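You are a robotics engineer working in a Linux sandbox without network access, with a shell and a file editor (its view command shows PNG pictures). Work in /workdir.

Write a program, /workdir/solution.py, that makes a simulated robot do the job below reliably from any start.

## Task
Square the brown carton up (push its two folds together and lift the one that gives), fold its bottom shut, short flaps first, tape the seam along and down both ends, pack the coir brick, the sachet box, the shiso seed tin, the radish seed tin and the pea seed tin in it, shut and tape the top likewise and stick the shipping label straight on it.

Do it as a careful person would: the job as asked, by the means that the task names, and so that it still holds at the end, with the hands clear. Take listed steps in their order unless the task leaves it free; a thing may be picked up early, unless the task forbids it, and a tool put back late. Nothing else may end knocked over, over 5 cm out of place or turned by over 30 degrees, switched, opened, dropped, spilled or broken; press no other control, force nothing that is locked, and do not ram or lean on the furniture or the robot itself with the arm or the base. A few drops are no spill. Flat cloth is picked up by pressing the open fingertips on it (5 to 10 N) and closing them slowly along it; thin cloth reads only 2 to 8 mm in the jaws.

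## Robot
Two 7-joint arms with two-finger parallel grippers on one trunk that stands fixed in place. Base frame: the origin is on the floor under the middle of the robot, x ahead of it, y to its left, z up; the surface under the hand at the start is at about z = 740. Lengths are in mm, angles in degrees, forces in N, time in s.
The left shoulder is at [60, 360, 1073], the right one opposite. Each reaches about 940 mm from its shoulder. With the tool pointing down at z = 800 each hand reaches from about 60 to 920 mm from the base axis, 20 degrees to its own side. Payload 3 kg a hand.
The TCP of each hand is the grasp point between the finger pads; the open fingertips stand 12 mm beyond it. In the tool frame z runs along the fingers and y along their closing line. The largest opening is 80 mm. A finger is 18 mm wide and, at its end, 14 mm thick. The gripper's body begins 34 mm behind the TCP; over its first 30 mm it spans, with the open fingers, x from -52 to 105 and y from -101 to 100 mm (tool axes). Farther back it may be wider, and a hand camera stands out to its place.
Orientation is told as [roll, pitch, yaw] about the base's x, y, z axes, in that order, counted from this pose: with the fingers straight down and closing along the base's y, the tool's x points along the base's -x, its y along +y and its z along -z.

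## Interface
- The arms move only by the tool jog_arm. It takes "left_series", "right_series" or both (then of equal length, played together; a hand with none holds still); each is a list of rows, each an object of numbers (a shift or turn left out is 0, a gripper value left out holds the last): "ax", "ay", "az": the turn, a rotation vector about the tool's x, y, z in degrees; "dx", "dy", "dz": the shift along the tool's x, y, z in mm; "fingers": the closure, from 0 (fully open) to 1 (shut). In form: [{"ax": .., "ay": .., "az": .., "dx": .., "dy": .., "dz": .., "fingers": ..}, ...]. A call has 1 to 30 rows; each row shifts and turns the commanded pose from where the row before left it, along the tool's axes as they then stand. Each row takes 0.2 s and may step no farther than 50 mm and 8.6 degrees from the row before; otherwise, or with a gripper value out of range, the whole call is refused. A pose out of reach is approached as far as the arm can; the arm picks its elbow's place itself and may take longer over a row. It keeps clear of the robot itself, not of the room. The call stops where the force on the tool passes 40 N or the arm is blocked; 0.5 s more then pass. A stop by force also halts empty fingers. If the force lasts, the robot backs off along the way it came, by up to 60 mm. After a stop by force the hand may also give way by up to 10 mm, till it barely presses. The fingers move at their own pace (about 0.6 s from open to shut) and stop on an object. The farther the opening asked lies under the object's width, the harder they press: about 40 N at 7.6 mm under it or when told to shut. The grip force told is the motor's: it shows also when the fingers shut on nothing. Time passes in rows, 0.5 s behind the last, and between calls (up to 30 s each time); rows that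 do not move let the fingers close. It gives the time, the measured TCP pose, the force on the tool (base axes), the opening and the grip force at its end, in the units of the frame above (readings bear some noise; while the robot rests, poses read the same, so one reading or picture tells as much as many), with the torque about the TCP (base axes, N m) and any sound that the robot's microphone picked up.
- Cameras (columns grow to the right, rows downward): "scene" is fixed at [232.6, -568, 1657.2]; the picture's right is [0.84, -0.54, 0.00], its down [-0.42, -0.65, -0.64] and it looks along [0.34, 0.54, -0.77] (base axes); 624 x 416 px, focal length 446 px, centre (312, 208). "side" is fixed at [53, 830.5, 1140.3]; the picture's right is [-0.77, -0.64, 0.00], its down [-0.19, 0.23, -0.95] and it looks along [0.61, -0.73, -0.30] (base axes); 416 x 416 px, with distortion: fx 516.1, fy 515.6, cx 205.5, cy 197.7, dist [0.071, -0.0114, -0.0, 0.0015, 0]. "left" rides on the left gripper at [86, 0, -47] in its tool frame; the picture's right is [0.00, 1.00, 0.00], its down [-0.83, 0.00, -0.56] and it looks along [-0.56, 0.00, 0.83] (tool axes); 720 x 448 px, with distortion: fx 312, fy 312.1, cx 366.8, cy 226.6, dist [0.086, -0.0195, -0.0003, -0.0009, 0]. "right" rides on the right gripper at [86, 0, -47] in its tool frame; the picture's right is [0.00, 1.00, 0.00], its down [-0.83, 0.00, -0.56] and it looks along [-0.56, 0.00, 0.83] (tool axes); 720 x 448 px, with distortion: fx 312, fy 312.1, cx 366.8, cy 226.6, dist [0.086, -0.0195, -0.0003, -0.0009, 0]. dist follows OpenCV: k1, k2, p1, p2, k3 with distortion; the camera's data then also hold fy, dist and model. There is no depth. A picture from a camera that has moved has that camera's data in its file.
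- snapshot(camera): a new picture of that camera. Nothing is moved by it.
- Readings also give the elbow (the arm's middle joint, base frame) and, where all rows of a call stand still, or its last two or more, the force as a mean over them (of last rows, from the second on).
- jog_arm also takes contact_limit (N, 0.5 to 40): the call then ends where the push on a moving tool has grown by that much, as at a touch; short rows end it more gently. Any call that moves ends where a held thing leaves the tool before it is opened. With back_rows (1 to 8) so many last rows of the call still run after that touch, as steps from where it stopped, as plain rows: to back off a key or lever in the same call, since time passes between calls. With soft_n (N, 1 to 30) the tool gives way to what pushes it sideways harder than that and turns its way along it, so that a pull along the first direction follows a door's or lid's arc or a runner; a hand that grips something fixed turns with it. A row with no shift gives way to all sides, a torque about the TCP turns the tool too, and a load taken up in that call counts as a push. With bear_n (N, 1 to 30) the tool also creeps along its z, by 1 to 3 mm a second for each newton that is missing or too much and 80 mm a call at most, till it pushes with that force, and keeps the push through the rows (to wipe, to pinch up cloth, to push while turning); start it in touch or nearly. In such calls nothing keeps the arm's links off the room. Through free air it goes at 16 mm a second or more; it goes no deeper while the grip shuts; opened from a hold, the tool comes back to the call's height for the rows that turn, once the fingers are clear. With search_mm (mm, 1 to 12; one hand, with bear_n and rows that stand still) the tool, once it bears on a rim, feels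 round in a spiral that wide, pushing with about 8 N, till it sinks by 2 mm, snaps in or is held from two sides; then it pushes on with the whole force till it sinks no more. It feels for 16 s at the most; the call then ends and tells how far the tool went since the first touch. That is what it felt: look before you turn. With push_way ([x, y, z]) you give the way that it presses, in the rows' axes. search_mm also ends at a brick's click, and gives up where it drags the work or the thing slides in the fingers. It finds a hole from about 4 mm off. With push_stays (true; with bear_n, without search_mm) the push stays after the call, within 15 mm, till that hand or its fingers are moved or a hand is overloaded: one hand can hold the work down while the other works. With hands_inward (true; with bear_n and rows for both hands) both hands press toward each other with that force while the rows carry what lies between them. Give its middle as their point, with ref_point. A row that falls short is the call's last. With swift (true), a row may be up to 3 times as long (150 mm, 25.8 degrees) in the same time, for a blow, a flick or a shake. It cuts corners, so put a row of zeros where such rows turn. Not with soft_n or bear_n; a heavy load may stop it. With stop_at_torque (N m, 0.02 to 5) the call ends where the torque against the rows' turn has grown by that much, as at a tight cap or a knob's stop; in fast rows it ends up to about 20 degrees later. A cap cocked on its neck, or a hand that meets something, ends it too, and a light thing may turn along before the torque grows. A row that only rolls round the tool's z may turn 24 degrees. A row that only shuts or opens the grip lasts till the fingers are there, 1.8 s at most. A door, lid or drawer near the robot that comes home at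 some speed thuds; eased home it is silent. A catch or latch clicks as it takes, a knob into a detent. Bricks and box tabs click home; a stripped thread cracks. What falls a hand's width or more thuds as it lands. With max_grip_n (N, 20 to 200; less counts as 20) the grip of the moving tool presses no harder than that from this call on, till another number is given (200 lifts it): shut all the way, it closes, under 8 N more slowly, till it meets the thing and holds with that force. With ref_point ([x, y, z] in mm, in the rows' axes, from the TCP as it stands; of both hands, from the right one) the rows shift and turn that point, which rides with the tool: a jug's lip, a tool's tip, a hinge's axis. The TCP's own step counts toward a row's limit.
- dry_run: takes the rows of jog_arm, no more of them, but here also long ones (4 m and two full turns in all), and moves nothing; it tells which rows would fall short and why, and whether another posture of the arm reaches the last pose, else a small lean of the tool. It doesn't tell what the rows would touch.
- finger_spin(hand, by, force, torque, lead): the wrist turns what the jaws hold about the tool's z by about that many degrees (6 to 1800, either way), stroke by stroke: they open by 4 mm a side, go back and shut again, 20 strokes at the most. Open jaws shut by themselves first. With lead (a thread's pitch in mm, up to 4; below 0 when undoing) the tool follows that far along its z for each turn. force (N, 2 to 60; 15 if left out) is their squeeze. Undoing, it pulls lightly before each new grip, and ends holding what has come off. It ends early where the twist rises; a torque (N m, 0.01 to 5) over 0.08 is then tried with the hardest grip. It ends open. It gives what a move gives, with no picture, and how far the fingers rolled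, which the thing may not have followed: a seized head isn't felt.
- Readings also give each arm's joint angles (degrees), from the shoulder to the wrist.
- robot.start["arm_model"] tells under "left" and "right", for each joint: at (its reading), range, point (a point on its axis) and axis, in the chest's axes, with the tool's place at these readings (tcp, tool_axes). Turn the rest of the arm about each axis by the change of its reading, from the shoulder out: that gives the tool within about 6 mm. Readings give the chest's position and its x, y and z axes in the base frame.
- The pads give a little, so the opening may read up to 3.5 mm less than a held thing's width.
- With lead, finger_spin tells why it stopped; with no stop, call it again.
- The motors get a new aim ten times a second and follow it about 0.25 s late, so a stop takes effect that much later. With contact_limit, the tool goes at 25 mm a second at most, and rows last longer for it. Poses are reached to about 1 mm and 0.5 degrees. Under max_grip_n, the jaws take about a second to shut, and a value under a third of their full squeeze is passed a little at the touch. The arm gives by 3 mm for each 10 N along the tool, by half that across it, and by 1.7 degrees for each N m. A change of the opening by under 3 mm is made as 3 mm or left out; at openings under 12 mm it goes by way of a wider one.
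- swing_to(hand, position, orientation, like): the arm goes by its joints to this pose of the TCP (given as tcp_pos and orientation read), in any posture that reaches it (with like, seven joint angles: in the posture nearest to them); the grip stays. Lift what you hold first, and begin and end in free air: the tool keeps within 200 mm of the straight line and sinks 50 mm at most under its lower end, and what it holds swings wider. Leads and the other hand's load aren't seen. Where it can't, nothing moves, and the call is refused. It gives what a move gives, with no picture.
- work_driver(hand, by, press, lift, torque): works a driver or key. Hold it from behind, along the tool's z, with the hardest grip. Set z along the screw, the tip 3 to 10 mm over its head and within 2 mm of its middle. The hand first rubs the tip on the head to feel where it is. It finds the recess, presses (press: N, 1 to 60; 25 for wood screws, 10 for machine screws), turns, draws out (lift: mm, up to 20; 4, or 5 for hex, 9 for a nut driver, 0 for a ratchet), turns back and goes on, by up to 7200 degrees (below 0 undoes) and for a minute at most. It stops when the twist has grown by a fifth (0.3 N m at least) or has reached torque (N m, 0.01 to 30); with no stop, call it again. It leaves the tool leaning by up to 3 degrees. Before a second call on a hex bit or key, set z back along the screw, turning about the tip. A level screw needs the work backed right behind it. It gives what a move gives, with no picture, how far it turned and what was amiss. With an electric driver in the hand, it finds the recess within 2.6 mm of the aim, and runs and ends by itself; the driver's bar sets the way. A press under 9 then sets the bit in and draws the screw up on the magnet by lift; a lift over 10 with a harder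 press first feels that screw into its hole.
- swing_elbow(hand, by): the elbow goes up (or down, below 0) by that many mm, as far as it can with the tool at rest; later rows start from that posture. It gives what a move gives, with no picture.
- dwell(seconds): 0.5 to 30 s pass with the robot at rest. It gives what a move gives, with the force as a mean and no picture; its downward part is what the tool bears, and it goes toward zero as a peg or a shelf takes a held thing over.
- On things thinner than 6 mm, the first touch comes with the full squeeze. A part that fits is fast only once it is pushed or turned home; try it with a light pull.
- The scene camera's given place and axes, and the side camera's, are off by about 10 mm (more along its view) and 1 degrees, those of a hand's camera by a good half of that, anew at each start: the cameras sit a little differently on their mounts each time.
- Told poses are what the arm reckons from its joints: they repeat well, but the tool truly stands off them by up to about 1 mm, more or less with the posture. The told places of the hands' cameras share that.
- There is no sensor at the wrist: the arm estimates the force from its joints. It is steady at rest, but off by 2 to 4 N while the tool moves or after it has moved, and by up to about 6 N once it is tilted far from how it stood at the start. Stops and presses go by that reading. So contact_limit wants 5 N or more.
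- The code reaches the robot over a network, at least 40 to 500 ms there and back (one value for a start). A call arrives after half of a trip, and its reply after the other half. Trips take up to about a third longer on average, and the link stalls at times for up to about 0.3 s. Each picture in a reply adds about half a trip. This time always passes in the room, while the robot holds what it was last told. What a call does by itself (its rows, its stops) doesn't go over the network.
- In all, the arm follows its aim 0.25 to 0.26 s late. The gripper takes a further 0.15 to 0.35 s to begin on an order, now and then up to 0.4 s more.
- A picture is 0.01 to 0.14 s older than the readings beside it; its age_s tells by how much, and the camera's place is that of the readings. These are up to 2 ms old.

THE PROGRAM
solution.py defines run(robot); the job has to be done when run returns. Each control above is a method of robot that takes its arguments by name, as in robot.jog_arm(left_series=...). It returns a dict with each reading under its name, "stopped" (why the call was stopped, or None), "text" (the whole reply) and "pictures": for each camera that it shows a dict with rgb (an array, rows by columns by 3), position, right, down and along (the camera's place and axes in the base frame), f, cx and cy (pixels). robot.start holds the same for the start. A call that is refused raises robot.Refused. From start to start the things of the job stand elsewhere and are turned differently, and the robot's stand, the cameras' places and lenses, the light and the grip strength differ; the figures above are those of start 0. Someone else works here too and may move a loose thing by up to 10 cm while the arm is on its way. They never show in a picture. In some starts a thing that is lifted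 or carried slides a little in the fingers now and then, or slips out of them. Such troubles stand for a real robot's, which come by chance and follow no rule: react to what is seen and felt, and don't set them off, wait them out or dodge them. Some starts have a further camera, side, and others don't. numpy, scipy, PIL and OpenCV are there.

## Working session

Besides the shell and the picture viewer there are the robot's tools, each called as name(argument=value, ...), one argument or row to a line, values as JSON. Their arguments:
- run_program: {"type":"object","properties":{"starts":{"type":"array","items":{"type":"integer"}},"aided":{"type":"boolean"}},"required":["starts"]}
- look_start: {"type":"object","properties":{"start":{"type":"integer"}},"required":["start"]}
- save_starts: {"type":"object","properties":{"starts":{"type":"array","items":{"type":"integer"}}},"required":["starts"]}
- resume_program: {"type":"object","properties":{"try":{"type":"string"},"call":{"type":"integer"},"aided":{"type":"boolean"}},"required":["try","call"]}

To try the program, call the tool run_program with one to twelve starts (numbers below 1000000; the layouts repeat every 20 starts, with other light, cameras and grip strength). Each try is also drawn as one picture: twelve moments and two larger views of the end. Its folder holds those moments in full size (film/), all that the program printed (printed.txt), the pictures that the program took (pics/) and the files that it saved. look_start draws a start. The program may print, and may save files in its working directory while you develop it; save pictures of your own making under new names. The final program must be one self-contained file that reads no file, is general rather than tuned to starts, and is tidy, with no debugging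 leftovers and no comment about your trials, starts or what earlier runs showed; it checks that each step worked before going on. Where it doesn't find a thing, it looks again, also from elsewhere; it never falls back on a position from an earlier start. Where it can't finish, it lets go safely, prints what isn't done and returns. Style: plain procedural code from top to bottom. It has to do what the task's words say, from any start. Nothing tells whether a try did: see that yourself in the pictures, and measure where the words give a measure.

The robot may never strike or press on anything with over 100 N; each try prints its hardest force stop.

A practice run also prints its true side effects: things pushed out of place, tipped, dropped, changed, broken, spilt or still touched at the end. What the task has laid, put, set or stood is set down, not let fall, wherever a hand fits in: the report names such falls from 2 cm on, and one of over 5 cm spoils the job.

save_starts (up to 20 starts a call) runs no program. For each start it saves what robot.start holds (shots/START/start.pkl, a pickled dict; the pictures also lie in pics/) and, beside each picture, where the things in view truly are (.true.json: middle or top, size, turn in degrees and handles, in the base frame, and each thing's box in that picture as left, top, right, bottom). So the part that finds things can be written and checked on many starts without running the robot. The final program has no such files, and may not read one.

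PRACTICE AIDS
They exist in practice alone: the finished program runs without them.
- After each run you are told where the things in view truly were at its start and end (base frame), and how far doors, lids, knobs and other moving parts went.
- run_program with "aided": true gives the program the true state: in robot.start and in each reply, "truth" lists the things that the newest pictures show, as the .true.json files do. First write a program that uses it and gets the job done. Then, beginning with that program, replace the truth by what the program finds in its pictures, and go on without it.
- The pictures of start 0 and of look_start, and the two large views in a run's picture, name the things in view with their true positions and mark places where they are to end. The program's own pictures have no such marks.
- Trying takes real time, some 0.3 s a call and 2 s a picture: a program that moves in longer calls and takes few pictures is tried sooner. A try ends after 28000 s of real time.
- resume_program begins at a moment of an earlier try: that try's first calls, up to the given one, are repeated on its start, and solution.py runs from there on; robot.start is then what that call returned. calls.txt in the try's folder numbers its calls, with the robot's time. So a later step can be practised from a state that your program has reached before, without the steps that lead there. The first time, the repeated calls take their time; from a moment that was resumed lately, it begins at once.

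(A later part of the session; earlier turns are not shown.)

```bash
cd /workdir; ls -l --time-style=full-iso runs/101_start22/state*.pkl | sort -k7 | awk '{print $7, $9}' | sed -n '1p;5p;10p;20p;30p;$p'; ls runs/101_start22/p*.pkl | wc -l; ls -l --time-style=full-iso runs/101_start33/state*.pkl | sort -k7 | awk '{print $7, $9}' | sed -n '1p;$p'; uptime; cat dev/kin_stub.py; grep -h "^caged" runs/095_start{27,34}/log.txt | sed 's/.*|//' | head -12; du -sh runs; df -h . | tail -1
```

```text
07:34:14.402497686 runs/101_start22/state0.pkl
07:36:41.285099118 runs/101_start22/state148.pkl
07:39:50.717573954 runs/101_start22/state304.pkl
07:46:32.350237843 runs/101_start22/state579.pkl
07:54:16.073950184 runs/101_start22/state867.pkl
07:57:22.199110101 runs/101_start22/state953.pkl
170
07:34:14.579637910 runs/101_start33/state0.pkl
07:39:21.165303118 runs/101_start33/state327.pkl
 08:01:31 up  6:59,  0 users,  load average: 0.15, 0.06, 0.07
import pickle, inspect, collections
LIMITS = ['q1', 'q2', 'q3', 'q4', 'q5', 'q6', 'q7', 'ms', 'co', 'tb', 'sh', 'aa', 'jp', 'AA']
START = pickle.load(open('/workdir/shots/0/start.pkl', 'rb'))
ARM_MODEL = lambda robot: START['arm_model']
NCALL = [0]; SHOW = 9; W = {}; LOG = collections.OrderedDict(); COUNT = collections.Counter(); STAGE = ['']
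def nothing(*a, **k): pass
trace = watch = peek = shot = fl = gb = lw = seen = nothing
def mark(tag): STAGE[0] = tag[:7]
def press_on(hand, poses, push): go(hand, poses[6]); return 6
class Fake:
    Refused = ValueError
    def __init__(self):
        self.q = {h: np.array(START[h + '_joint angles'], float) for h in HANDS}
        self.start = START
    def reply(self, text=''):
        r = dict(stopped=None, text=text, clock=0)
        for h in HANDS:
            p, R = self.pose[h]
            r.update({h + '_tcp_pos': p, h + '_orientation': Rot.from_matrix(R @ DOWN).as_euler('xyz', degrees=True), h + '_joint angles': self.q[h], h + '_force': V(0, 0, 0), h + '_gripper_width': 50, h + '_grasp_force': 40})
        return r
    def note(self, hands, miss):
        names = [f.function for f in inspect.stack(0)[2:]]
        who = next(n for n in names if n not in ('act', 'move', 'go', 'both', 'nudge', 'ready', 'ready_both', 'prepare', 'withdraw', 'work_flaps', 'carry', 'swing', '<genexpr>', 'set_opening', 'settle'))
        balls = {h: limbs(h, self.q[h][None])[0] for h in HANDS}
        apart = np.linalg.norm(balls['left'][:8, None] - balls['right'][None, :8], axis=2); apart = apart[:6, :6].min()
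        for h in hands:
            l = np.r_[leeway(h, self.q[h][None], self.pose[OTHER[h]])[0], -miss[h] if miss[h] > 3 else 99, (apart - 150) / 2]
            key = (STAGE[0], who, h[0])
            if l.min() < LOG.get(key, (999,))[0]: LOG[key] = (l.min(), LIMITS[l.argmin()])
    def jog_arm(self, **k):
        NCALL[0] += 1
        hands = [h for h in HANDS if h + '_series' in k]
        for i in range(len(k[hands[0] + '_series'])):
            miss = {}
            for h in hands:
                r = k[h + '_series'][i]; p, R = self.pose[h]
                self.pose[h] = p + R @ V(*[r.get(a, 0) for a in ('dx', 'dy', 'dz')]), R @ Rot.from_rotvec(np.radians([r.get(a, 0) for a in ('ax', 'ay', 'az')])).as_matrix()
                q, m = solve(h, self.pose[h], self.q[h][None], 3); self.q[h], miss[h] = q[0], m[0]
            if i % 3 == 0 or i == len(k[hands[0] + '_series']) - 1: self.note(hands, miss)
        return self.reply()
    def swing_to(self, hand, position, orientation, like):
        COUNT[hand] += 1; self.q[hand] = np.array(like)
        self.pose[hand] = V(*position), Rot.from_euler('xyz', orientation, degrees=True).as_matrix() @ DOWN
        return self.reply()
    def dwell(self, seconds): return self.reply()
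def carton_pictures(tag):
    ready_both([[(S['centre'] + V(-20, 230 * SIDE[hand], 1075), Rx(-20 * SIDE[hand]) @ Rz(-90 * SIDE[hand]) @ DOWN) for hand in HANDS]])
def find_sheet():
    carton_pictures(''); c = W['brown carton']
    if W.get('dragged'): return flat(V(S['spot'][0], within(S['gun'], flat(ROLL, 0))[0][1] + 347, TABLE), 0)
    W['dragged'] = True
    return flat(V(*c['centre'][:2], TABLE), nearest(c['yaw'] + 90, 0, 180))
def find_tube():
    carton_pictures(''); return S['centre'] + V(0, 10, 0), 0
def find_carton():
    carton_pictures(''); S['shear'] = 0; S['heading'] = nearest(S['heading'], 0, 180); return flat(S['centre'], S['heading'])
def survey():
    S['shelf'], S['centre'] = 515, V(520, 0, 0)
    ready_both([[(V(380, 330 * SIDE[hand], 1030), DOWN) for hand in HANDS]])
    S['label'] = V(*W['shipping label']['centre']); S['shelf'] = S['label'][0] + 45
    g = W['red tape gun']; S['gun'] = flat(V(*g['centre'][:2], 769), g['yaw'])
    S['spot'] = work_spot()
    c = W['brown carton']; S['centre'] = within(flat(V(*c['centre'][:2], 0), nearest(c['yaw'] + 90, 0, 180)), flat(V(0, -75, 0), 0))[0]
    S['heading'] = 0; S['top'] = BOTTOM_UP
def work_spot():
    return V(np.clip(550, S['label'][0] - 100, S['label'][0] + 15), (clear_of_feeder(S['gun']) or S['gun'])[0][1] + 272, 0)
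def find_gun():
    ready('right', [shifted(within(S['gun'], GRIP), V(0, 0, 250))]); return S['gun']
def find_good(name):
    t = W[name]; return V(*t['centre']), t['yaw']
def cam_pose(cam_pos, target, x):
    along = unit(np.array(target, float) - cam_pos)
    down = -np.array(x, float); down = unit(down - along * down.dot(along))
    C = np.column_stack([np.cross(down, along), down, along])
    Ct = np.column_stack([[0, 1, 0], unit([-0.827, 0, -0.562]), unit([-0.562, 0, 0.827])])
    R = C @ Ct.T
    return (np.array(cam_pos, float) - R @ V(86, 0, -47), R)
def find_label():
    ready('right', [cam_pose(S['label'] + V(-60, 0, 230), S['label'], V(-1, 0, 0))])
    t = W['shipping label']; return flat(V(*t['centre']), nearest(t['yaw'] + 90, 0, 180))
def simulate(s):
    W.update(pickle.load(open('/workdir/dev/layouts.pkl', 'rb'))[s])
    robot = Fake(); begin(robot); robot.pose = {h: S[h] for h in HANDS}
    trial()
    return '%d L%s spot %s swings %s: ' % (s, S['label'][:2].astype(int), S['spot'][:2].astype(int), list(COUNT.values())) + ', '.join('%s/%s/%s %.0f%s' % (*k, *v) for k, v in LOG.items() if v[0] < SHOW)
 FL[-1.2  6.   0. ] FR[-0.9 -4.4  1.4]
 FL[ 4.3  5.  -0.4] FR[-5.8 -2.9 -0.9]
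 FL[3.4 3.6 0.3] FR[-3.7 -3.   1.4]
 FL[ 3.   3.1 -0.9] FR[-2.6 -2.3  1.3]
 FL[-1.1  7.  -0.5] FR[ 0.3 -6.8  0.9]
 FL[3.3 3.1 0.1] FR[-2.6 -1.2  0.3]
 FL[ 2.9  2.1 -1. ] FR[-4.  -1.6  2.2]
 FL[ 2.5  2.7 -0.5] FR[-3.  -1.4  1.3]
 FL[ 3.   1.4 -1.5] FR[-2.7 -1.8  1.3]
 FL[ 1.   6.4 -0.4] FR[ 0.8 -3.3 -3.2]
 FL[4.6 2.3 0. ] FR[-2.4 -3.3 -0.1]
 FL[ 5.4  3.5 -0.2] FR[-4.4 -3.8  0.1]
4.3G	runs
/dev/vda        252G  5.9G   76G   8% /
```

```bash
cd /workdir/dev; ls; wc -l src/*.py; cat mk.sh; cat src/core.py src/arm.py
```

```text
arm.py
b1.py
b2.py
c1.py
c10.py
c2.py
c3.py
c4.py
c5.py
c6.py
c7.py
c8.py
c9.py
cl0.py
e1.py
e10.py
e11.py
e12.py
e13.py
e14.py
e15.py
e16.py
e17.py
e18.py
e19.py
e2.py
e20.py
e21.py
e22.py
e23.py
e24.py
e25.py
e26.py
e27.py
e28.py
e29.py
e3.py
e30.py
e31.py
e4.py
e5.py
e6.py
e7.py
e8.py
e9.py
end0.py
fl0.py
gun0.py
h1.py
h2.py
h3.py
h4.py
h5.py
h6.py
k1.py
k10.py
k11.py
k12.py
k13.py
k14.py
k15.py
k16.py
k17.py
k18.py
k19.py
k2.py
k20.py
k21.py
k3.py
k4.py
k5.py
k6.py
k7.py
k8.py
k9.py
kin.py
kin2.py
kin_stub.py
last.sh
lay.py
lay2.py
layouts.pkl
layouts.py
lg.sh
lib0.py
mk.sh
mk2.sh
mont.py
off.py
off2.py
pack_snug.py
see_sift.py
sq0.py
src
src_aided
top.py
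top2.py
tp.py
truth_all.pkl
v1.py
v2.py
v3.py
vh.py
vis.py
  174 src/arm.py
  113 src/carry.py
  192 src/core.py
   99 src/dbg.py
  140 src/find.py
  126 src/fit.py
   87 src/flaps.py
   68 src/hold.py
   43 src/job.py
   94 src/label.py
   57 src/pack.py
   46 src/see.py
   73 src/shapes.py
   77 src/square.py
  127 src/tape.py
 1516 total
#!/bin/bash
# mk.sh [final | trial.py]
cd /workdir/dev/src; f="core.py arm.py see.py fit.py shapes.py find.py hold.py square.py carry.py flaps.py tape.py pack.py label.py job.py"
if [ "$1" = final ]; then cat $f > /workdir/solution.py; else cat $f dbg.py $@ > /workdir/solution.py; fi
python3 -m py_compile /workdir/solution.py && echo ok; python3 -m pyflakes /workdir/solution.py 2>/dev/null | head
"""Makes up a flat carton, tapes its bottom, packs five goods in it, tapes its top and labels it."""
import cv2
import numpy as np
from scipy.optimize import least_squares
from scipy.spatial.transform import Rotation as Rot

TABLE = 740.0
SHELF_HEIGHT = 1378.0  # of the lamp under the shelf that overhangs the back of the table
HANDS = ('left', 'right')
SIDE = {'left': 1, 'right': -1}
OTHER = {'left': 'right', 'right': 'left'}
DOWN = np.diag([-1.0, 1.0, -1.0])  # tool axes with the fingers straight down

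S = {}  # the robot, its latest reply, the commanded poses and what has been found


class Trouble(Exception):
    """A try did not work out."""


class Failure(Exception):
    """A step did not work out in several tries."""


# ---------------------------------------------------------------- geometry

def V(*a):
    return np.array(a, float)


def unit(v):
    return np.array(v, float) / np.linalg.norm(v)


def sind(a):
    return np.sin(np.radians(a))


def cosd(a):
    return np.cos(np.radians(a))


def Rx(a):
    return Rot.from_euler('x', a, degrees=True).as_matrix()


def Ry(a):
    return Rot.from_euler('y', a, degrees=True).as_matrix()


def Rz(a):
    return Rot.from_euler('z', a, degrees=True).as_matrix()


def angles_of(R):
    """Roll, pitch and yaw."""
    yaw = np.degrees(np.arctan2(R[1, 0], R[0, 0]))
    rest = Rz(-yaw) @ R
    return np.degrees([np.arctan2(-rest[1, 2], rest[1, 1]), np.arctan2(-rest[2, 0], rest[0, 0])]).tolist() + [float(yaw)]


def nearest(angle, to, period):
    """The same angle, give or take whole periods, as near as can be to another."""
    return angle - period * np.round((angle - to) / period)


def frame(z, x):
    """Axes with this z and with their x as near as can be to that one."""
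    z = unit(z)
    x = unit(x - z * np.dot(x, z))
    return np.column_stack([x, np.cross(z, x), z])


def place(R, on_tool, at):
    """The pose with tool axes R that puts a point of the tool at a place."""
    return at - R @ on_tool, R


def within(base, pose):
    """A pose given in the axes of another one, told in the base frame."""
    return base[0] + base[1] @ pose[0], base[1] @ pose[1]


def flat(at, heading):
    return np.array(at, float), Rz(heading)


def lying_at(figures, height=0):
    """The pose of a thing whose figures are x, y and heading."""
    return flat(V(*figures[:2], height), figures[2])


def heading_of(pose):
    return angles_of(pose[1])[2]


def shifted(pose, by):
    return pose[0] + by, pose[1]


def raised(pose, by):
    return shifted(pose, V(0, 0, by))


def turn_between(a, b):
    return Rot.from_matrix(a[1].T @ b[1]).as_rotvec()


def between(a, b, t):
    return a[0] + (b[0] - a[0]) * t, a[1] @ Rot.from_rotvec(turn_between(a, b) * t).as_matrix()


def fractions(a, b, mm, deg):
    """Even steps from pose a to pose b, none longer than mm or deg."""
    n = max(np.linalg.norm(b[0] - a[0]) / mm, np.degrees(np.linalg.norm(turn_between(a, b))) / deg, 1)
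    return np.arange(1, np.ceil(n) + 1) / np.ceil(n)


# ---------------------------------------------------------------- moving

def act(control, **arguments):
    try:
        S['reply'] = getattr(S['robot'], control)(**arguments)
    except S['robot'].Refused as refusal:
        raise Trouble(refusal)
    return S['reply']


def pose_of(hand):
    turn = Rot.from_euler('xyz', S['reply'][hand + '_orientation'], degrees=True)
    return np.array(S['reply'][hand + '_tcp_pos'], float), turn.as_matrix() @ DOWN


def force(hand):
    return np.array(S['reply'][hand + '_force'], float)


def width(hand):
    return S['reply'][hand + '_gripper_width']


def joints(hand):
    return np.array(S['reply'][hand + '_joint angles'], float)


def row(a, b):
    shift, turn = a[1].T @ (b[0] - a[0]), np.degrees(turn_between(a, b))
    return dict(zip(('dx', 'dy', 'dz', 'ax', 'ay', 'az'), map(float, [*shift, *turn])))


def move(ways, mm=40, deg=8, opening=None, **options):
    """Takes each hand in ways through its list of poses, all in step. Tells whether a touch ended the move."""
    poses = {hand: [S[hand]] for hand in ways}
    for aims in zip(*ways.values()):
        legs = {hand: (poses[hand][-1], aim) for hand, aim in zip(ways, aims)}
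        steps = max((fractions(*leg, mm, deg) for leg in legs.values()), key=len)
        for hand, leg in legs.items():
            poses[hand] += [between(*leg, t) for t in steps]
    rows = {hand: [row(a, b) for a, b in zip(way, way[1:])] for hand, way in poses.items()}
    if opening is not None:
        for hand in rows:
            rows[hand][0]['fingers'] = 1 - opening / 80
    count = min(map(len, rows.values()))
    batch = int(np.ceil(count / np.ceil(count / 30)))
    for i in range(0, count, batch):
        reply = act('jog_arm', **{hand + '_series': rows[hand][i:i + batch] for hand in rows}, **options)
        if reply['stopped'] or 'out of reach' in reply['text']:
            for hand in ways:
                S[hand] = pose_of(hand)
            if reply['stopped'] and 'contact_limit' in options and 'left the tool' not in reply['stopped']:
                return True
            raise Trouble(reply['stopped'] or 'a hand fell short of its aim')
    for hand, way in poses.items():
        S[hand] = way[-1]
    return False


def go(hand, *poses, **options):
    return move({hand: poses}, **options)


def both(pairs, **options):
    """Takes the two hands through a list of (left, right) poses."""
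    return move(dict(zip(HANDS, zip(*pairs))), **options)


def set_opening(hands, opening):
    act('jog_arm', **{hand + '_series': [{'fingers': 1 - opening / 80}] for hand in hands})


def settle():
    act('jog_arm', left_series=[{}] * 3, right_series=[{}] * 3)


# ---------------------------------------------------------------- postures

GRIPPER = [V(0, 0, -240), V(0, 0, -150), V(0, 65, -70), V(0, -65, -70), V(60, 0, -65), V(0, 0, -35)]  # balls that cover a hand


def chain(hand, q):
    """TCP places, tool axes, joint points and joint axes of an arm, for many sets of joint angles at once."""
    model, chest = S['model'][hand], S['chest']
    turn, offset = np.tile(np.eye(3), (len(q), 1, 1)), np.zeros((len(q), 3))
    points, axes = [], []
    for i in range(7):
        point, axis = model['point'][i] + chest, unit(model['axis'][i])
        points.append(turn @ point + offset)
        axes.append(turn @ axis)
        turn = turn @ Rot.from_rotvec(np.radians(q[:, i:i + 1] - model['at'][i]) * axis).as_matrix()
        offset = points[-1] - turn @ point
    return turn @ (model['tcp'] + chest) + offset, turn @ np.transpose(model['tool_axes']), np.stack(points, 1), np.stack(axes, 1)


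def solve(hand, pose, q, rounds, bounded=False):
    """Moves the joint angles to a pose by least steps, as the arm does. Gives them and what each set misses by."""
    low, high = np.transpose(S['model'][hand]['range'])
    for _ in range(rounds):
        p, R, points, axes = chain(hand, q)
        miss = np.hstack([(pose[0] - p) / 300, Rot.from_matrix(pose[1] @ R.transpose(0, 2, 1)).as_rotvec()])
        J = np.concatenate([np.cross(axes, (p[:, None] - points) / 300), axes], 2)
        step = J @ np.linalg.solve(J.transpose(0, 2, 1) @ J + 1e-3 * np.eye(6), miss[..., None])
        q = q + np.degrees(np.clip(step[..., 0], -0.4, 0.4))
        if bounded:
            q = np.clip(q, low, high)
    return q, np.linalg.norm(miss, axis=1) * 300


def limbs(hand, q):
    """Centres of balls, about 60 mm in radius, that cover the arm (eight), the gripper and what it holds."""
    p, R, points, _ = chain(hand, q)
    shoulder, elbow, wrist = points[:, 1], points[:, 3], points[:, 4]
    upper = [shoulder + (elbow - shoulder) * t for t in (0.5, 1)]
    fore = [elbow + (wrist - elbow) * t for t in (0.25, 0.5, 0.75, 1)]
    tool = [p + R @ at for at in GRIPPER + S['load'][hand]]
    return np.stack(upper + fore + tool, 1)


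def leeway(hand, q, other):
    """Degrees to each joint's limit, then half the mm to the mast, the other arm's column, the table, the shelf and the other hand."""
    low, high = np.transpose(S['model'][hand]['range'])
    balls = limbs(hand, q)
    x, y, z = balls.transpose(2, 0, 1)
    mast = np.hypot(x + 150, y) - 110
    column = np.sqrt((x - 60) ** 2 + (y + SIDE[hand] * 360) ** 2 + np.maximum(z - 1100, 0) ** 2) - 170
    table = np.minimum(z[:, :6].min(1) - 110, z[:, 6:8].min(1) - 85) - TABLE
    shelf = np.hypot(np.maximum(S['shelf'] - x, 0), np.maximum(SHELF_HEIGHT - z, 0)) - 62
    apart = np.linalg.norm(balls[:, :6, None] - other[0] - GRIPPER @ other[1].T, axis=3).min((1, 2)) - 135
    return np.column_stack([np.minimum(q - low, high - q), np.column_stack([mast.min(1), column.min(1), table, shelf.min(1), apart]) / 2])


def postures(hand, poses, others, q=None):
    """Follows a list of poses from many postures, while the other hand follows another. Gives the joint angles along the way and each posture's least leeway."""
    if q is None:
        low, high = np.transpose(S['model'][hand]['range'])
        q = low + (high - low) * np.random.default_rng(0).uniform(0.1, 0.9, (200, 7))
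        q, _ = solve(hand, poses[0], q, 30, bounded=True)
    way, least = [], np.full((len(q), 13), 999.0)
    legs = zip(poses, poses[1:], others, others[1:])
    for pose, other in [(poses[0], others[0])] + [(between(a, b, t), between(c, d, t)) for a, b, c, d in legs for t in fractions(a, b, 50, 10)]:
        before = q
        q, miss = solve(hand, pose, q, 4)
        way.append(q)
        least = np.minimum(least, np.column_stack([leeway(hand, q, other), np.where(miss < 3, 60 - abs(q - before).max(1), -99)]))
    return np.stack(way, 1), least


def room(hand, q):
    """Half the mm that each posture keeps from the carton, the leaflet, the low things and the other arm."""
    other = OTHER[hand]
    balls = limbs(hand, q)
    x, y, z = balls.transpose(2, 0, 1)
    carton = np.hypot(np.maximum(np.hypot(x - S['centre'][0], y - S['centre'][1]) - 140, 0), np.maximum(z - 995, 0))
    leaflet = np.hypot(np.maximum(S['shelf'] + 150 - x, 0), np.maximum(z - 1005, 0))
    apart = np.linalg.norm(balls[:, :, None] - limbs(other, joints(other)[None])[0], axis=3).min((1, 2))
    return np.minimum.reduce([carton.min(1) - 50, leaflet.min(1) - 50, z.min(1) - 880, apart - 130]) / 2


def swing_leeway(hand, start, ends):
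    """The least leeway on the way by the joints between one posture and each of many."""
    stages = [start + (ends - start) * t for t in np.linspace(0, 1, 17)[1:-1]]
    return np.min([np.minimum(room(hand, q), leeway(hand, q, S[OTHER[hand]])[:, 7:].min(1)) for q in stages], 0)


def swing(hand, q):
    """Takes an arm to a posture along the straight way of its joints, in short swings. Tells whether it got there."""
    start = joints(hand)
    count = int(np.ceil(abs(q - start).max() / 45))
    for step in np.linspace(start, q, count + 1)[1:]:
        p, R = (part[0] for part in chain(hand, step[None])[:2])
        turn = angles_of(R @ DOWN)
        try:
            stopped = act('swing_to', hand=hand, position=p.tolist(), orientation=turn, like=step.tolist())['stopped']
        except Trouble:
            continue
        S[hand] = pose_of(hand)
        if stopped:
            raise Trouble(stopped)
        if abs(joints(hand) - step).max() > 60:
            break
    return abs(joints(hand) - q).max() < 25


def swings_to(hand, q, seed):
    """The postures to pass on the way to posture q, in one swing or two, and the least leeway on that way."""
    now = joints(hand)
    single = swing_leeway(hand, now, q[None])[0]
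    if single > 12 and not seed:
        return [q], single
    low, high = np.transpose(S['model'][hand]['range'])
    detours = np.random.default_rng(seed).normal(0, 22, (400, 7))
    halts = np.clip((now + q) / 2 + detours, low + 15, high - 15)
    least = np.minimum(swing_leeway(hand, now, halts), swing_leeway(hand, q, halts))
    best = np.argmax(np.minimum(least, 15) - 0.05 * np.linalg.norm(detours, axis=1))
    return ([halts[best], q], least[best]) if seed or least[best] > single + 3 else ([q], single)


def aside(hand, pose):
    """The same pose, high up and on the hand's own side of the carton, where it may turn freely."""
    x, y, z = pose[0]
    return V(np.clip(x, 440, 620), S['centre'][1] + SIDE[hand] * max(SIDE[hand] * (y - S['centre'][1]), 250), max(z, 1030)), pose[1]


def withdraw(*hands):
    ways = {hand: [aside(hand, S[hand])] for hand in hands if np.linalg.norm(aside(hand, S[hand])[0] - S[hand][0]) > 30}
    if ways:
        move(ways)


def prepare(hand, poses, others):
    """Brings a hand to the side of the first of these poses, in a posture from which it can follow them all."""
    poses = [aside(hand, poses[0]), *poses, aside(hand, poses[-1])]
    others = [aside(OTHER[hand], others[0]), *others, aside(OTHER[hand], others[-1])]
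    for attempt in range(4):
        now = joints(hand)
        direct = postures(hand, [S[hand]] + poses, others[:1] + others, now[None])[1].min()
        if direct > 12:
            break
        way, least = postures(hand, poses, others)
        first, along = way[:, 0], least.min(1)
        merit = np.minimum(along, 20) - 0.012 * abs(first - now).sum(1)
        plans = []
        for i in np.argsort(-merit):
            if along[i] > direct + 2 and len(plans) < 5 and all(abs(first[i] - plan[1][-1]).max() > 25 for plan in plans):
                halts, free = swings_to(hand, first[i], attempt)
                plans.append((min(merit[i], free + 5) - len(halts), halts, free))
        if not plans:
            break
        merit, halts, free = max(plans, key=lambda plan: plan[0])
        if free > -10 and all(swing(hand, q) for q in halts):
            break
    go(hand, poses[0])


def ready(hand, poses):
    """Brings a hand through free air to the first of these poses, so that it can follow them all."""
    withdraw(hand)
    prepare(hand, poses, [S[OTHER[hand]]] * len(poses))
    go(hand, poses[0])


def ready_both(pairs):
    withdraw(*HANDS)
    ways = dict(zip(HANDS, zip(*pairs)))
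    for hand in HANDS:
        prepare(hand, ways[hand], ways[OTHER[hand]])
    both(pairs[:1])
```

```bash
cd /workdir/dev/src; cat see.py fit.py shapes.py find.py
```

```text
# ---------------------------------------------------------------- pictures

def develop(hand, picture):
    """A hand camera's picture, freed of distortion, with the camera as told and a mask of what the fingers leave in view."""
    K = np.array([[picture['f'], 0, picture['cx']], [0, picture.get('fy', picture['f']), picture['cy']], [0, 0, 1]], float)
    size = picture['rgb'].shape[1::-1]
    maps = cv2.initUndistortRectifyMap(K, V(*picture.get('dist', [0] * 5)), None, K, size, cv2.CV_32FC1)
    axes = Rot.from_matrix(np.column_stack([picture['right'], picture['down'], picture['along']])).as_matrix()
    view = dict(hand=hand, K=K, camera=(V(*picture['position']), axes), likeness={})
    view['rgb'] = cv2.remap(picture['rgb'].astype(np.float32), *maps, cv2.INTER_CUBIC)
    view['seen'] = cv2.remap(np.ones(size[::-1], np.float32), *maps, cv2.INTER_NEAREST)
    (at, R), half = pose_of(hand), width(hand) / 2
    for side in (1, -1):
        finger = [at + R @ V(x, side * (half + y), z) for x in (-13, 13) for y, z in ((-4, 16), (22, 16), (-4, -34), (44, -34))]
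        cv2.fillConvexPoly(view['seen'], cv2.convexHull(project(view, finger).astype(np.int32)), 0)
    view['seen'] = cv2.erode(view['seen'], np.ones((7, 7)), borderValue=0)
    return view


def snap(hand):
    return corrected(develop(hand, S['robot'].snapshot(camera=hand)['pictures'][hand]), S['camera error'][hand])


def corrected(view, error):
    """The same picture, with its camera shifted and turned by six figures."""
    return dict(view, camera=within(view['camera'], (error[:3], Rot.from_rotvec(np.radians(error[3:])).as_matrix())))


def project(view, points):
    at, axes = view['camera']
    ray = (np.asarray(points) - at) @ axes @ view['K'].T
    return ray[..., :2] / np.maximum(ray[..., 2:], 10)


def sample(image, pixels):
    """The image's values at a two-dimensional array of pixel places, and 0 outside it."""
    return cv2.remap(image, pixels.astype(np.float32), None, cv2.INTER_LINEAR)


def plan_grid(centre, reach, step):
    """A level grid of points round a place, laid out as seen from above."""
    offsets = np.arange(-reach, reach + step / 2, step)
    x, y = np.meshgrid(offsets, offsets, indexing='ij')
    return centre + np.dstack([x, y, 0 * x])


# ---------------------------------------------------------------- finding shapes in pictures

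# Ranges of hue (degrees), saturation and brightness, with the table's grey taken as neutral and 1.
COLOURS = {
    'card': ((17, 46), (0.22, 2), (0.1, 9)),
    'coir': ((12, 28), (0.45, 2), (0.1, 1.25)),
    'yellow': ((40, 64), (0.27, 2), (0.7, 9)),
    'purple': ((-68, -20), (0.13, 2), (0.2, 9)),
    'red': ((-15, 11), (0.18, 2), (0.3, 9)),
    'green': ((78, 140), (0.14, 2), (0.2, 9)),
    'white': ((-999, 999), (-1, 0.24), (1.28, 9)),
    'pale': ((-999, 999), (-1, 0.14), (1.25, 9)),
}


def likeness(view, colour):
    """How well each pixel matches a colour, from 0 to 1."""
    if colour not in view['likeness']:
        balanced = np.maximum(cv2.GaussianBlur(view['rgb'], (0, 0), 0.8), 1) / S['grey'][view['hand']]
        hue, saturation, brightness = cv2.split(cv2.cvtColor(balanced.astype(np.float32), cv2.COLOR_RGB2HSV))
        ranges = zip(((hue + 100) % 360 - 100, saturation, brightness), COLOURS[colour], (6, 0.1, 0.3))
        view['likeness'][colour] = np.prod([np.clip(np.minimum(value - low, high - value) / blur + 0.5, 0, 1) for value, (low, high), blur in ranges], 0)
    return view['likeness'][colour]


def outline(parts, view):
    """Points along the visible outline of some convex parts, each as a blend of their corners, and the outward direction at each."""
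    corners = project(view, np.concatenate(parts)).clip(-2000, 2000)
    solid, unity = np.zeros_like(view['seen']), np.eye(len(corners))
    blends, normals, first = [], [], 0
    for part in parts:
        hull = first + cv2.convexHull(corners[first:first + len(part)].astype(np.float32), returnPoints=False)[:, 0]
        cv2.fillConvexPoly(solid, np.int32(corners[hull] * 16), 1, shift=4)
        first += len(part)
        for a, b in zip(hull, np.roll(hull, -1)):
            (dx, dy), length = corners[b] - corners[a], np.linalg.norm(corners[b] - corners[a])
            count = int(length / 4 + 0.6)
            blends += [unity[a] + (unity[b] - unity[a]) * (k + 0.5) / count for k in range(count)]
            normals += [(dy / length, -dx / length)] * count if count else []
    blends, normals = np.reshape(blends, (-1, len(corners))), np.reshape(normals, (-1, 2))
    pixels = project(view, blends @ np.concatenate(parts))
    outer = sample(solid, (pixels + 3 * normals)[None])[0] < 0.1
    visible = outer & (sample(view['seen'], pixels[None])[0] > 0.9)
    return blends[visible], normals[visible], pixels[visible], outer.sum()


def edges(parts, view, colour, reach):
    """Where the thing's colour ends near each point of its outline, and how clear an edge that is."""
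    blends, normals, pixels, whole = outline(parts, view)
    steps = np.arange(-reach - 3, reach + 3.1, 0.5)
    lines = np.vstack([pixels[:, None] + normals[:, None] * steps[:, None], np.zeros((1, len(steps), 2))])
    alike, rgb = sample(likeness(view, colour), lines)[:-1], sample(view['rgb'], lines)[:-1]
    drop = np.maximum(alike[:, :-12] + alike[:, 1:-11] - alike[:, 11:-1] - alike[:, 12:], 0) / 2
    contrast = np.linalg.norm(rgb[:, 4:-8] - rgb[:, 8:-4], axis=2) * (sample(view['seen'], lines)[:-1, 6:-6] > 0.9)
    strength = contrast * (drop > 0.3)
    best = np.argmax(np.sqrt(strength) * drop / (1 + (steps[6:-6] / reach) ** 2), 1)
    near = (abs(np.arange(strength.shape[1]) - best[:, None]) <= 3) * strength ** 3 + 1e-9
    offset = near @ steps[6:-6] / near.sum(1)
    rows = np.arange(len(best))
    return blends, normals, pixels + normals * offset[:, None], drop[rows, best] * (strength[rows, best] > 4), whole


def fit_all(things, guesses, views, camera_spread=np.zeros(6)):
    """Fits the outlines of things to the pictures. Gives their figures, the camera's error and the share of outline that lies on edges."""
    guess, spread = np.concatenate([*guesses, np.zeros(6)]), np.concatenate([*(thing['spread'] for thing in things), camera_spread])
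    cuts, change = np.cumsum([len(figures) for figures in guesses]), np.zeros(len(guess))

    def scene(change):
        *figures, error = np.split(guess + change * spread, cuts)
        cameras = [corrected(view, error) for view in views]
        return [(parts, view, colour) for parts, colour in [(t['shape'](*f), t['colour']) for t, f in zip(things, figures)] for view in cameras]

    def misses(change):
        return np.concatenate([((project(view, blends @ np.concatenate(parts)) - pixels) * normals).sum(1)
                               for (parts, view, _), (blends, normals, pixels, *_) in zip(scene(change), found)])

    for reach in (16, 12, 8, 5, 3, 2):
        found = [edges(*sight, reach) for sight in scene(change)]
        clear, miss = np.concatenate([edge[3] for edge in found]), misses(change)
        slopes = np.column_stack([misses(change + 0.01 * step) - miss if step @ spread else 0 * miss for step in np.eye(len(guess))]) / 0.01
        step = np.zeros(len(guess))
        for scale in np.geomspace(reach, 0.2 * reach + 0.3, 6):
            weighted = slopes.T * clear / (1 + ((miss + slopes @ step) / scale) ** 2) ** 2
            step = -np.linalg.solve(weighted @ slopes + 4 * np.eye(len(guess)), weighted @ miss + 4 * change)
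        change += step
    on_edges = ((abs(miss + slopes @ step) < 1.3) & (clear > 0)).sum()
    *figures, error = np.split(guess + change * spread, cuts)
    return figures, error, on_edges / max(len(miss), 0.6 * sum(edge[4] for edge in found), 1)


def fit(thing, guess, views):
    figures, _, share = fit_all([thing], [guess], views)
    return share / thing['clear'], figures[0]


def likely_places(thing, guess, views, reach, turn):
    """The few places and headings within reach at which a thing falls on its colour and its surroundings do not."""
    offsets = plan_grid(V(0, 0, 0), reach, max(reach / 30, 4)).reshape(-1, 3)
    rng, scores, moves = np.random.default_rng(0), [], []

    def share(points):
        pixels = [project(view, points + offsets[:, None]) for view in views]
        seen = sum(sample(view['seen'], px).mean(1) for view, px in zip(views, pixels))
        return sum(sample(likeness(view, thing['colour']) * view['seen'], px).mean(1) for view, px in zip(views, pixels)) / (seen + 0.3)

    for by in np.linspace(-turn, turn, 2 * int(np.ceil(turn / 12)) + 1):
        parts = thing['shape'](*guess[:2], guess[2] + by, *guess[3:])
        inside = np.concatenate([rng.dirichlet(np.full(len(part), 1.5 / len(part)), 120 // len(parts)) @ part for part in parts])
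        rim = np.concatenate([(part + np.roll(part, k, 0)) / 2 for part in parts for k in (0, 2)])
        scores.append(share(inside) - 0.8 * share(rim + 0.5 * (rim - rim.mean(0))))
        moves.append(offsets + V(0, 0, by))
    scores, moves, best = np.concatenate(scores), np.concatenate(moves), []
    for _ in range(6):
        best.append(moves[np.argmax(scores)])
        scores[np.linalg.norm(moves - best[-1], axis=1) < 27] = -1
    return [guess + np.pad(by, (0, len(guess) - 3)) for by in best]


def locate(thing, guess, views, reach=130):
    """Finds a thing near where it is guessed to be. Gives how well it fits, near 1 if well, and its figures: x, y, heading and any more."""
    fits = [fit(thing, guess, views)]
    if fits[0][0] < 0.8:
        fits += [fit(thing, start, views) for start in likely_places(thing, guess, views, reach, thing['turn'])]
    return fit(thing, max(fits, key=lambda result: result[0])[1], views)


# ---------------------------------------------------------------- the shapes of things, as lists of convex parts

HALF_LENGTH, HALF_WIDTH = 113.75, 78.5  # of the carton, outside
TOPS = {'bottom up': 918.75, 'upright': 845.5}  # the height of the carton's face that is on top
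BOARD_TOP, GUN_MIDDLE, FEEDER_TOP = 746.0, 769.0, 815.0


def block(xs, ys, zs):
    return np.array([(x, y, z) for x in xs for y in ys for z in zs], float)


def disc(x, y, z, radius):
    return np.array([(x + radius * cosd(a), y + radius * sind(a), z) for a in range(0, 360, 15)])


def laid(parts, x, y, heading, z=0):
    turn = Rz(heading).T
    return [part @ turn + V(x, y, z) for part in parts]


def off_board(points):
    """How far points lie outside the picking board's rim."""
    middle, axes = lying_at(S['at']['picking board'])
    return (abs((points - middle) @ axes)[..., :2] - V(95, 140)).max(-1)


def ground(x, y):
    """The height of what a good stands on there."""
    return TABLE if 'picking board' in S['at'] and off_board(V(x, y, 0)) > 0 else BOARD_TOP


def rigid(colour, clear, turn, *parts, height=lambda x, y: 0):
    """A thing of one colour that lies level; clear is the share of its outline that stands out, turn how far it may be turned."""
    return dict(shape=lambda x, y, heading: laid(parts, x, y, heading, height(x, y)), colour=colour, clear=clear, turn=turn, spread=V(20, 20, 10))


def tube_shape(x, y, heading, lean):
    """The opened carton, lying on an end wall with its long walls leaning. x and y are those of its middle at height 900."""
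    parts = [block((-50.5, 50.5), (-78.5, 78.5), (0, 226)), block((-126.5, 126.5), (-78.5, 78.5), (4, 222)), block((-123, 123), (-73, 73), (0, 226))]
    slant = np.array([(1, 0, 0), (0, 1, 0), (0, sind(lean), cosd(lean))])
    return laid([part @ slant + V(0, (TABLE - 900) * slant[2, 1] / slant[2, 2], TABLE) for part in parts], x, y, heading)


def standing(top):
    """The standing carton, its end walls skewed by shear, with the angles of the two long flaps and the two short ones on top."""
    def shape(x, y, heading, shear, *flaps):
        parts = [block((-112, 112), (-78, 78), (TABLE - 0.5, top))]
        for angle, turn, (hinge, drop, half) in zip(flaps, (90, -90, 180, 0), [(77, 1.75, 107.5)] * 2 + [(112, 5.75, 72)] * 2):
            parts.append((block((-1.75, 1.75), (-half, half), (0, 75)) @ Ry(-angle).T + V(hinge, 0, top - drop)) @ Rz(turn).T)
        return laid([part + np.outer(part[:, 1], V(sind(shear), 0, 0)) for part in parts], x, y, heading)
    return dict(shape=shape, colour='card', clear=0.9, turn=36, spread=V(20, 20, 10, 3, 15, 15, 15, 15))


LABEL = block((-50.3, 50.3), (-38.3, 38.3), (0,))
COIR_END = np.vstack([block((-25.7, 25.7), (24, 49.7), (33,)), block((-25.7, 25.7), (49.7,), (0.5,))])  # what shows beside the paper band
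LOOKS = {
    'flat': rigid('card', 0.85, 36, block((-50.5, 50.5), (-182, 184), (741, 747)), block((-126.5, 126.5), (-179, 35), (744, 752)),
                  block((-123.5, 123.5), (35, 181), (744, 749))),
    'tube': dict(shape=tube_shape, colour='card', clear=0.8, turn=36, spread=V(20, 20, 10, 10)),
    'bottom up': standing(TOPS['bottom up']),
    'on end': rigid('card', 0.85, 36, block((-89.5, 89.5), (-78, 78), (TABLE, 966))),
    'upright': standing(TOPS['upright']),
    'picking board': rigid('pale', 0.75, 90, block((-95, 95), (-140, 140), (744, BOARD_TOP))),
    'coir brick': rigid('coir', 0.8, 90, COIR_END, COIR_END * V(1, -1, 1), height=ground),
    'sachet box': rigid('yellow', 0.95, 90, block((-23.8, 23.8), (-42.3, 42.3), (0, 29.5)), height=ground),
    'shiso seed tin': rigid('purple', 0.9, 0, disc(0, 0, 40, 24.2), height=ground),
    'radish seed tin': rigid('red', 0.9, 0, disc(0, 0, 40, 24.2), height=ground),
    'pea seed tin': rigid('green', 0.9, 0, disc(0, 0, 40, 24.2), height=ground),
    'tape gun': rigid('red', 0.95, 72, block((-152.5, -22.5), (-28, -7), (754.5, 783)), disc(36.4, 9.6, 794, 38)),
    'label': rigid('white', 0.95, 36, LABEL + V(0, 0, FEEDER_TOP)),
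}


# ---------------------------------------------------------------- looking for things

FITS = 0.6  # a thing counts as found where it fits better than this
VIEWPOINTS = [(V(-120, 0, 290), 0), (V(-10, 110, 270), -70), (V(-190, 40, 240), -15), (V(-10, -110, 270), 70), (V(30, 0, 290), 0)]


def looking_at(hand, target, viewpoint):
    """The pose in which a hand's camera looks at a place from a viewpoint: an offset from it, and a heading."""
    offset, heading = viewpoint[0] * V(1, SIDE[hand], 1), viewpoint[1] * SIDE[hand]
    target = np.clip(V(*target[:2], 770), V(420, -480, 0), V(580, 450, 999))
    return place(frame(-offset, Rz(heading) @ V(-1, 0, 0)) @ Ry(34.2), V(86, 0, -47), target + offset)


def find(hand, name, guess, views, reach=130):
    """Finds a thing in these pictures or else in new ones from elsewhere, and notes where it is."""
    quality, figures = locate(LOOKS[name], guess, views, reach)
    for viewpoint in VIEWPOINTS:
        if quality < FITS:
            ready(hand, [looking_at(hand, guess, viewpoint)])
            quality, figures = locate(LOOKS[name], guess, [snap(hand)], 250)
    if quality < FITS:
        raise Trouble('the %s is not to be seen' % name)
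    S['at'][name] = figures


def approach(hand, name, opening, way_for):
    """Brings a hand through the first two poses of a way that depends on where a thing is, till it is seen there. Gives the way."""
    for _ in range(4):
        was = S['at'][name]
        ready(hand, way_for(was))
        go(hand, way_for(was)[1], opening=opening)
        settle()
        there = S['reply']
        find(hand, name, was, [snap(hand)])
        if S['reply'] is there and (abs(S['at'][name] - was) < 8).all():
            return way_for(S['at'][name])
    raise Trouble('the %s does not stay in its place' % name)


def table_grey(views, middle):
    grid = plan_grid(V(*middle[:2], TABLE), 220, 10)
    return np.median(np.concatenate([sample(view['rgb'], project(view, grid))[sample(view['seen'], project(view, grid)) > 0.9] for view in views]), 0)


def calibrate(hand, names, guess, views):
    """Learns how a hand's camera is off, from the things that show clearly in its views. Gives the views corrected."""
    S['grey'][hand] = table_grey(views, guess)
    found = [(LOOKS[name], *locate(LOOKS[name], S['at'].get(name, guess), views[:1], 160)) for name in names]
    things, guesses = zip((LOOKS['flat'], carton_guess('flat')), *[(thing, figures) for thing, quality, figures in found if quality > FITS])
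    _, S['camera error'][hand], share = fit_all(things, guesses, views, V(5, 5, 7, 0.6, 0.6, 0.6))
    if share < 0.3 or len(things) < 2:
        raise Trouble('the views of the %s camera do not agree' % hand)
    return [corrected(view, S['camera error'][hand]) for view in views]


def survey():
    """Looks at both sides of the table from all round, calibrates the hands' cameras and finds the things."""
    middles = {hand: V(540, 370 * SIDE[hand], 0) for hand in HANDS}
    S['at'], S['camera error'] = {}, {hand: np.zeros(6) for hand in HANDS}
    ready_both([[looking_at(hand, middles[hand], (V(-150, 0, 310), 0)) for hand in HANDS]])
    set_opening(HANDS, 80)
    first = {hand: [snap(hand)] for hand in HANDS}
    S['grey'] = {hand: table_grey(first[hand], middles[hand]) for hand in HANDS}
    middles['left'] = np.median([locate(LOOKS[name], middles['left'], first['left'], 250)[1] for name in GOODS], 0) * V(1, 1, 0)
    find('right', 'tape gun', middles['right'], first['right'], 250)
    find('right', 'label', S['at']['tape gun'] * V(1, 1, 0) + V(25, -175, 0), first['right'], 75)
    middles['right'], S['shelf'] = (S['at']['tape gun'] + S['at']['label']) / 2, S['at']['label'][0] + 45
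    rounds = [[looking_at(hand, middles[hand], viewpoint) for hand in HANDS] for viewpoint in VIEWPOINTS]
    views = {hand: [] for hand in HANDS}
    ready_both(rounds)
    for pair in rounds:
        both([pair])
        for hand in HANDS:
            views[hand].append(snap(hand))
    find_carton()
    for hand, names in ('left', list(GOODS)), ('right', ['tape gun', 'label']):
        views[hand] = calibrate(hand, names, middles[hand], views[hand])
        for name in names:
            find(hand, name, S['at'].get(name, middles[hand]), views[hand], 160)
    find('left', 'picking board', np.mean([S['at'][name] for name in GOODS], 0) * V(1, 1, 0) + V(0, 0, S['at']['sachet box'][2]), views['left'], 60)
    x, gun = S['at']['label'][0], clear_of_feeder(S['at']['tape gun'], 3)
    S['spot'], S['seen at'] = V(np.clip(550, x - 100, x + 15), gun[1] + 272, 0), None


def carton_guess(form):
    return V(*S['centre'][:2], S['heading'], S['skew'], *S['flaps'])[:len(LOOKS[form]['spread'])]


def coverage(parts, views):
    """The pixels of card that the parts cover, less those of other colours."""
    total = 0
    for view in views:
        solid = np.zeros_like(view['seen'])
        for part in parts:
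            cv2.fillConvexPoly(solid, cv2.convexHull(np.int32(project(view, part).clip(-2000, 2000) * 16)), 1, shift=4)
        total += np.vdot(solid * view['seen'], likeness(view, 'card') - 0.5)
    return total


def locate_carton(form, views, reach):
    """Finds the carton in one of its forms, and tries every angle for each flap on its top."""
    _, figures = locate(LOOKS[form], carton_guess(form), views, reach)
    for k in range(4, len(figures)):
        trials = [np.where(np.arange(8) == k, angle, figures) for angle in [figures[k], *range(-90, 91, 6)]]
        scores = [coverage(LOOKS[form]['shape'](*trial), views) for trial in trials]
        if max(scores) > scores[0] + 150:
            figures = trials[np.argmax(scores)]
    return *fit(LOOKS[form], figures, views), form


def find_carton(*new_forms):
    """Gives the carton's pose. If a hand has moved since it was last seen, looks for it with both, in its last form or a new one."""
    for shift, reach in ((-20, 130), (-80, 250), (30, 250)):
        if S['seen at'] is not S['reply']:
            ready_both([[(S['centre'] + V(shift, 230 * SIDE[hand], 1075), Rx(-20 * SIDE[hand]) @ Rz(-90 * SIDE[hand]) @ DOWN) for hand in HANDS]])
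            set_opening(['left'] if S['pinching'] else HANDS, 80)
            S['views'] = [snap(hand) for hand in HANDS]
            quality, figures, form = max((locate_carton(form, S['views'], reach) for form in {S['form'], *new_forms}), key=lambda found: found[0])
            if quality > FITS:
                x, y, heading, skew, *flaps = np.pad(figures, (0, 8 - len(figures)))
                S.update(centre=V(x, y, 0), heading=nearest(heading, -5, 180), skew=skew, flaps=V(*flaps), form=form, top=TOPS.get(form))
                S['seen at'] = S['reply']
    if S['seen at'] is not S['reply']:
        raise Trouble('the carton is not to be seen')
    return flat(S['centre'], S['heading'])


def has_form(form):
    find_carton(form)
    return S['form'] == form


def make_sure_of_carton():
    """Looks from where the hands are whether someone has moved the carton."""
    guess = carton_guess(S['form'])
    quality, figures = locate(LOOKS[S['form']], guess, [snap(hand) for hand in HANDS])
    if quality > 0.5 and np.linalg.norm(figures[:2] - guess[:2]) > 12:
        raise Trouble('the carton has been moved')
```

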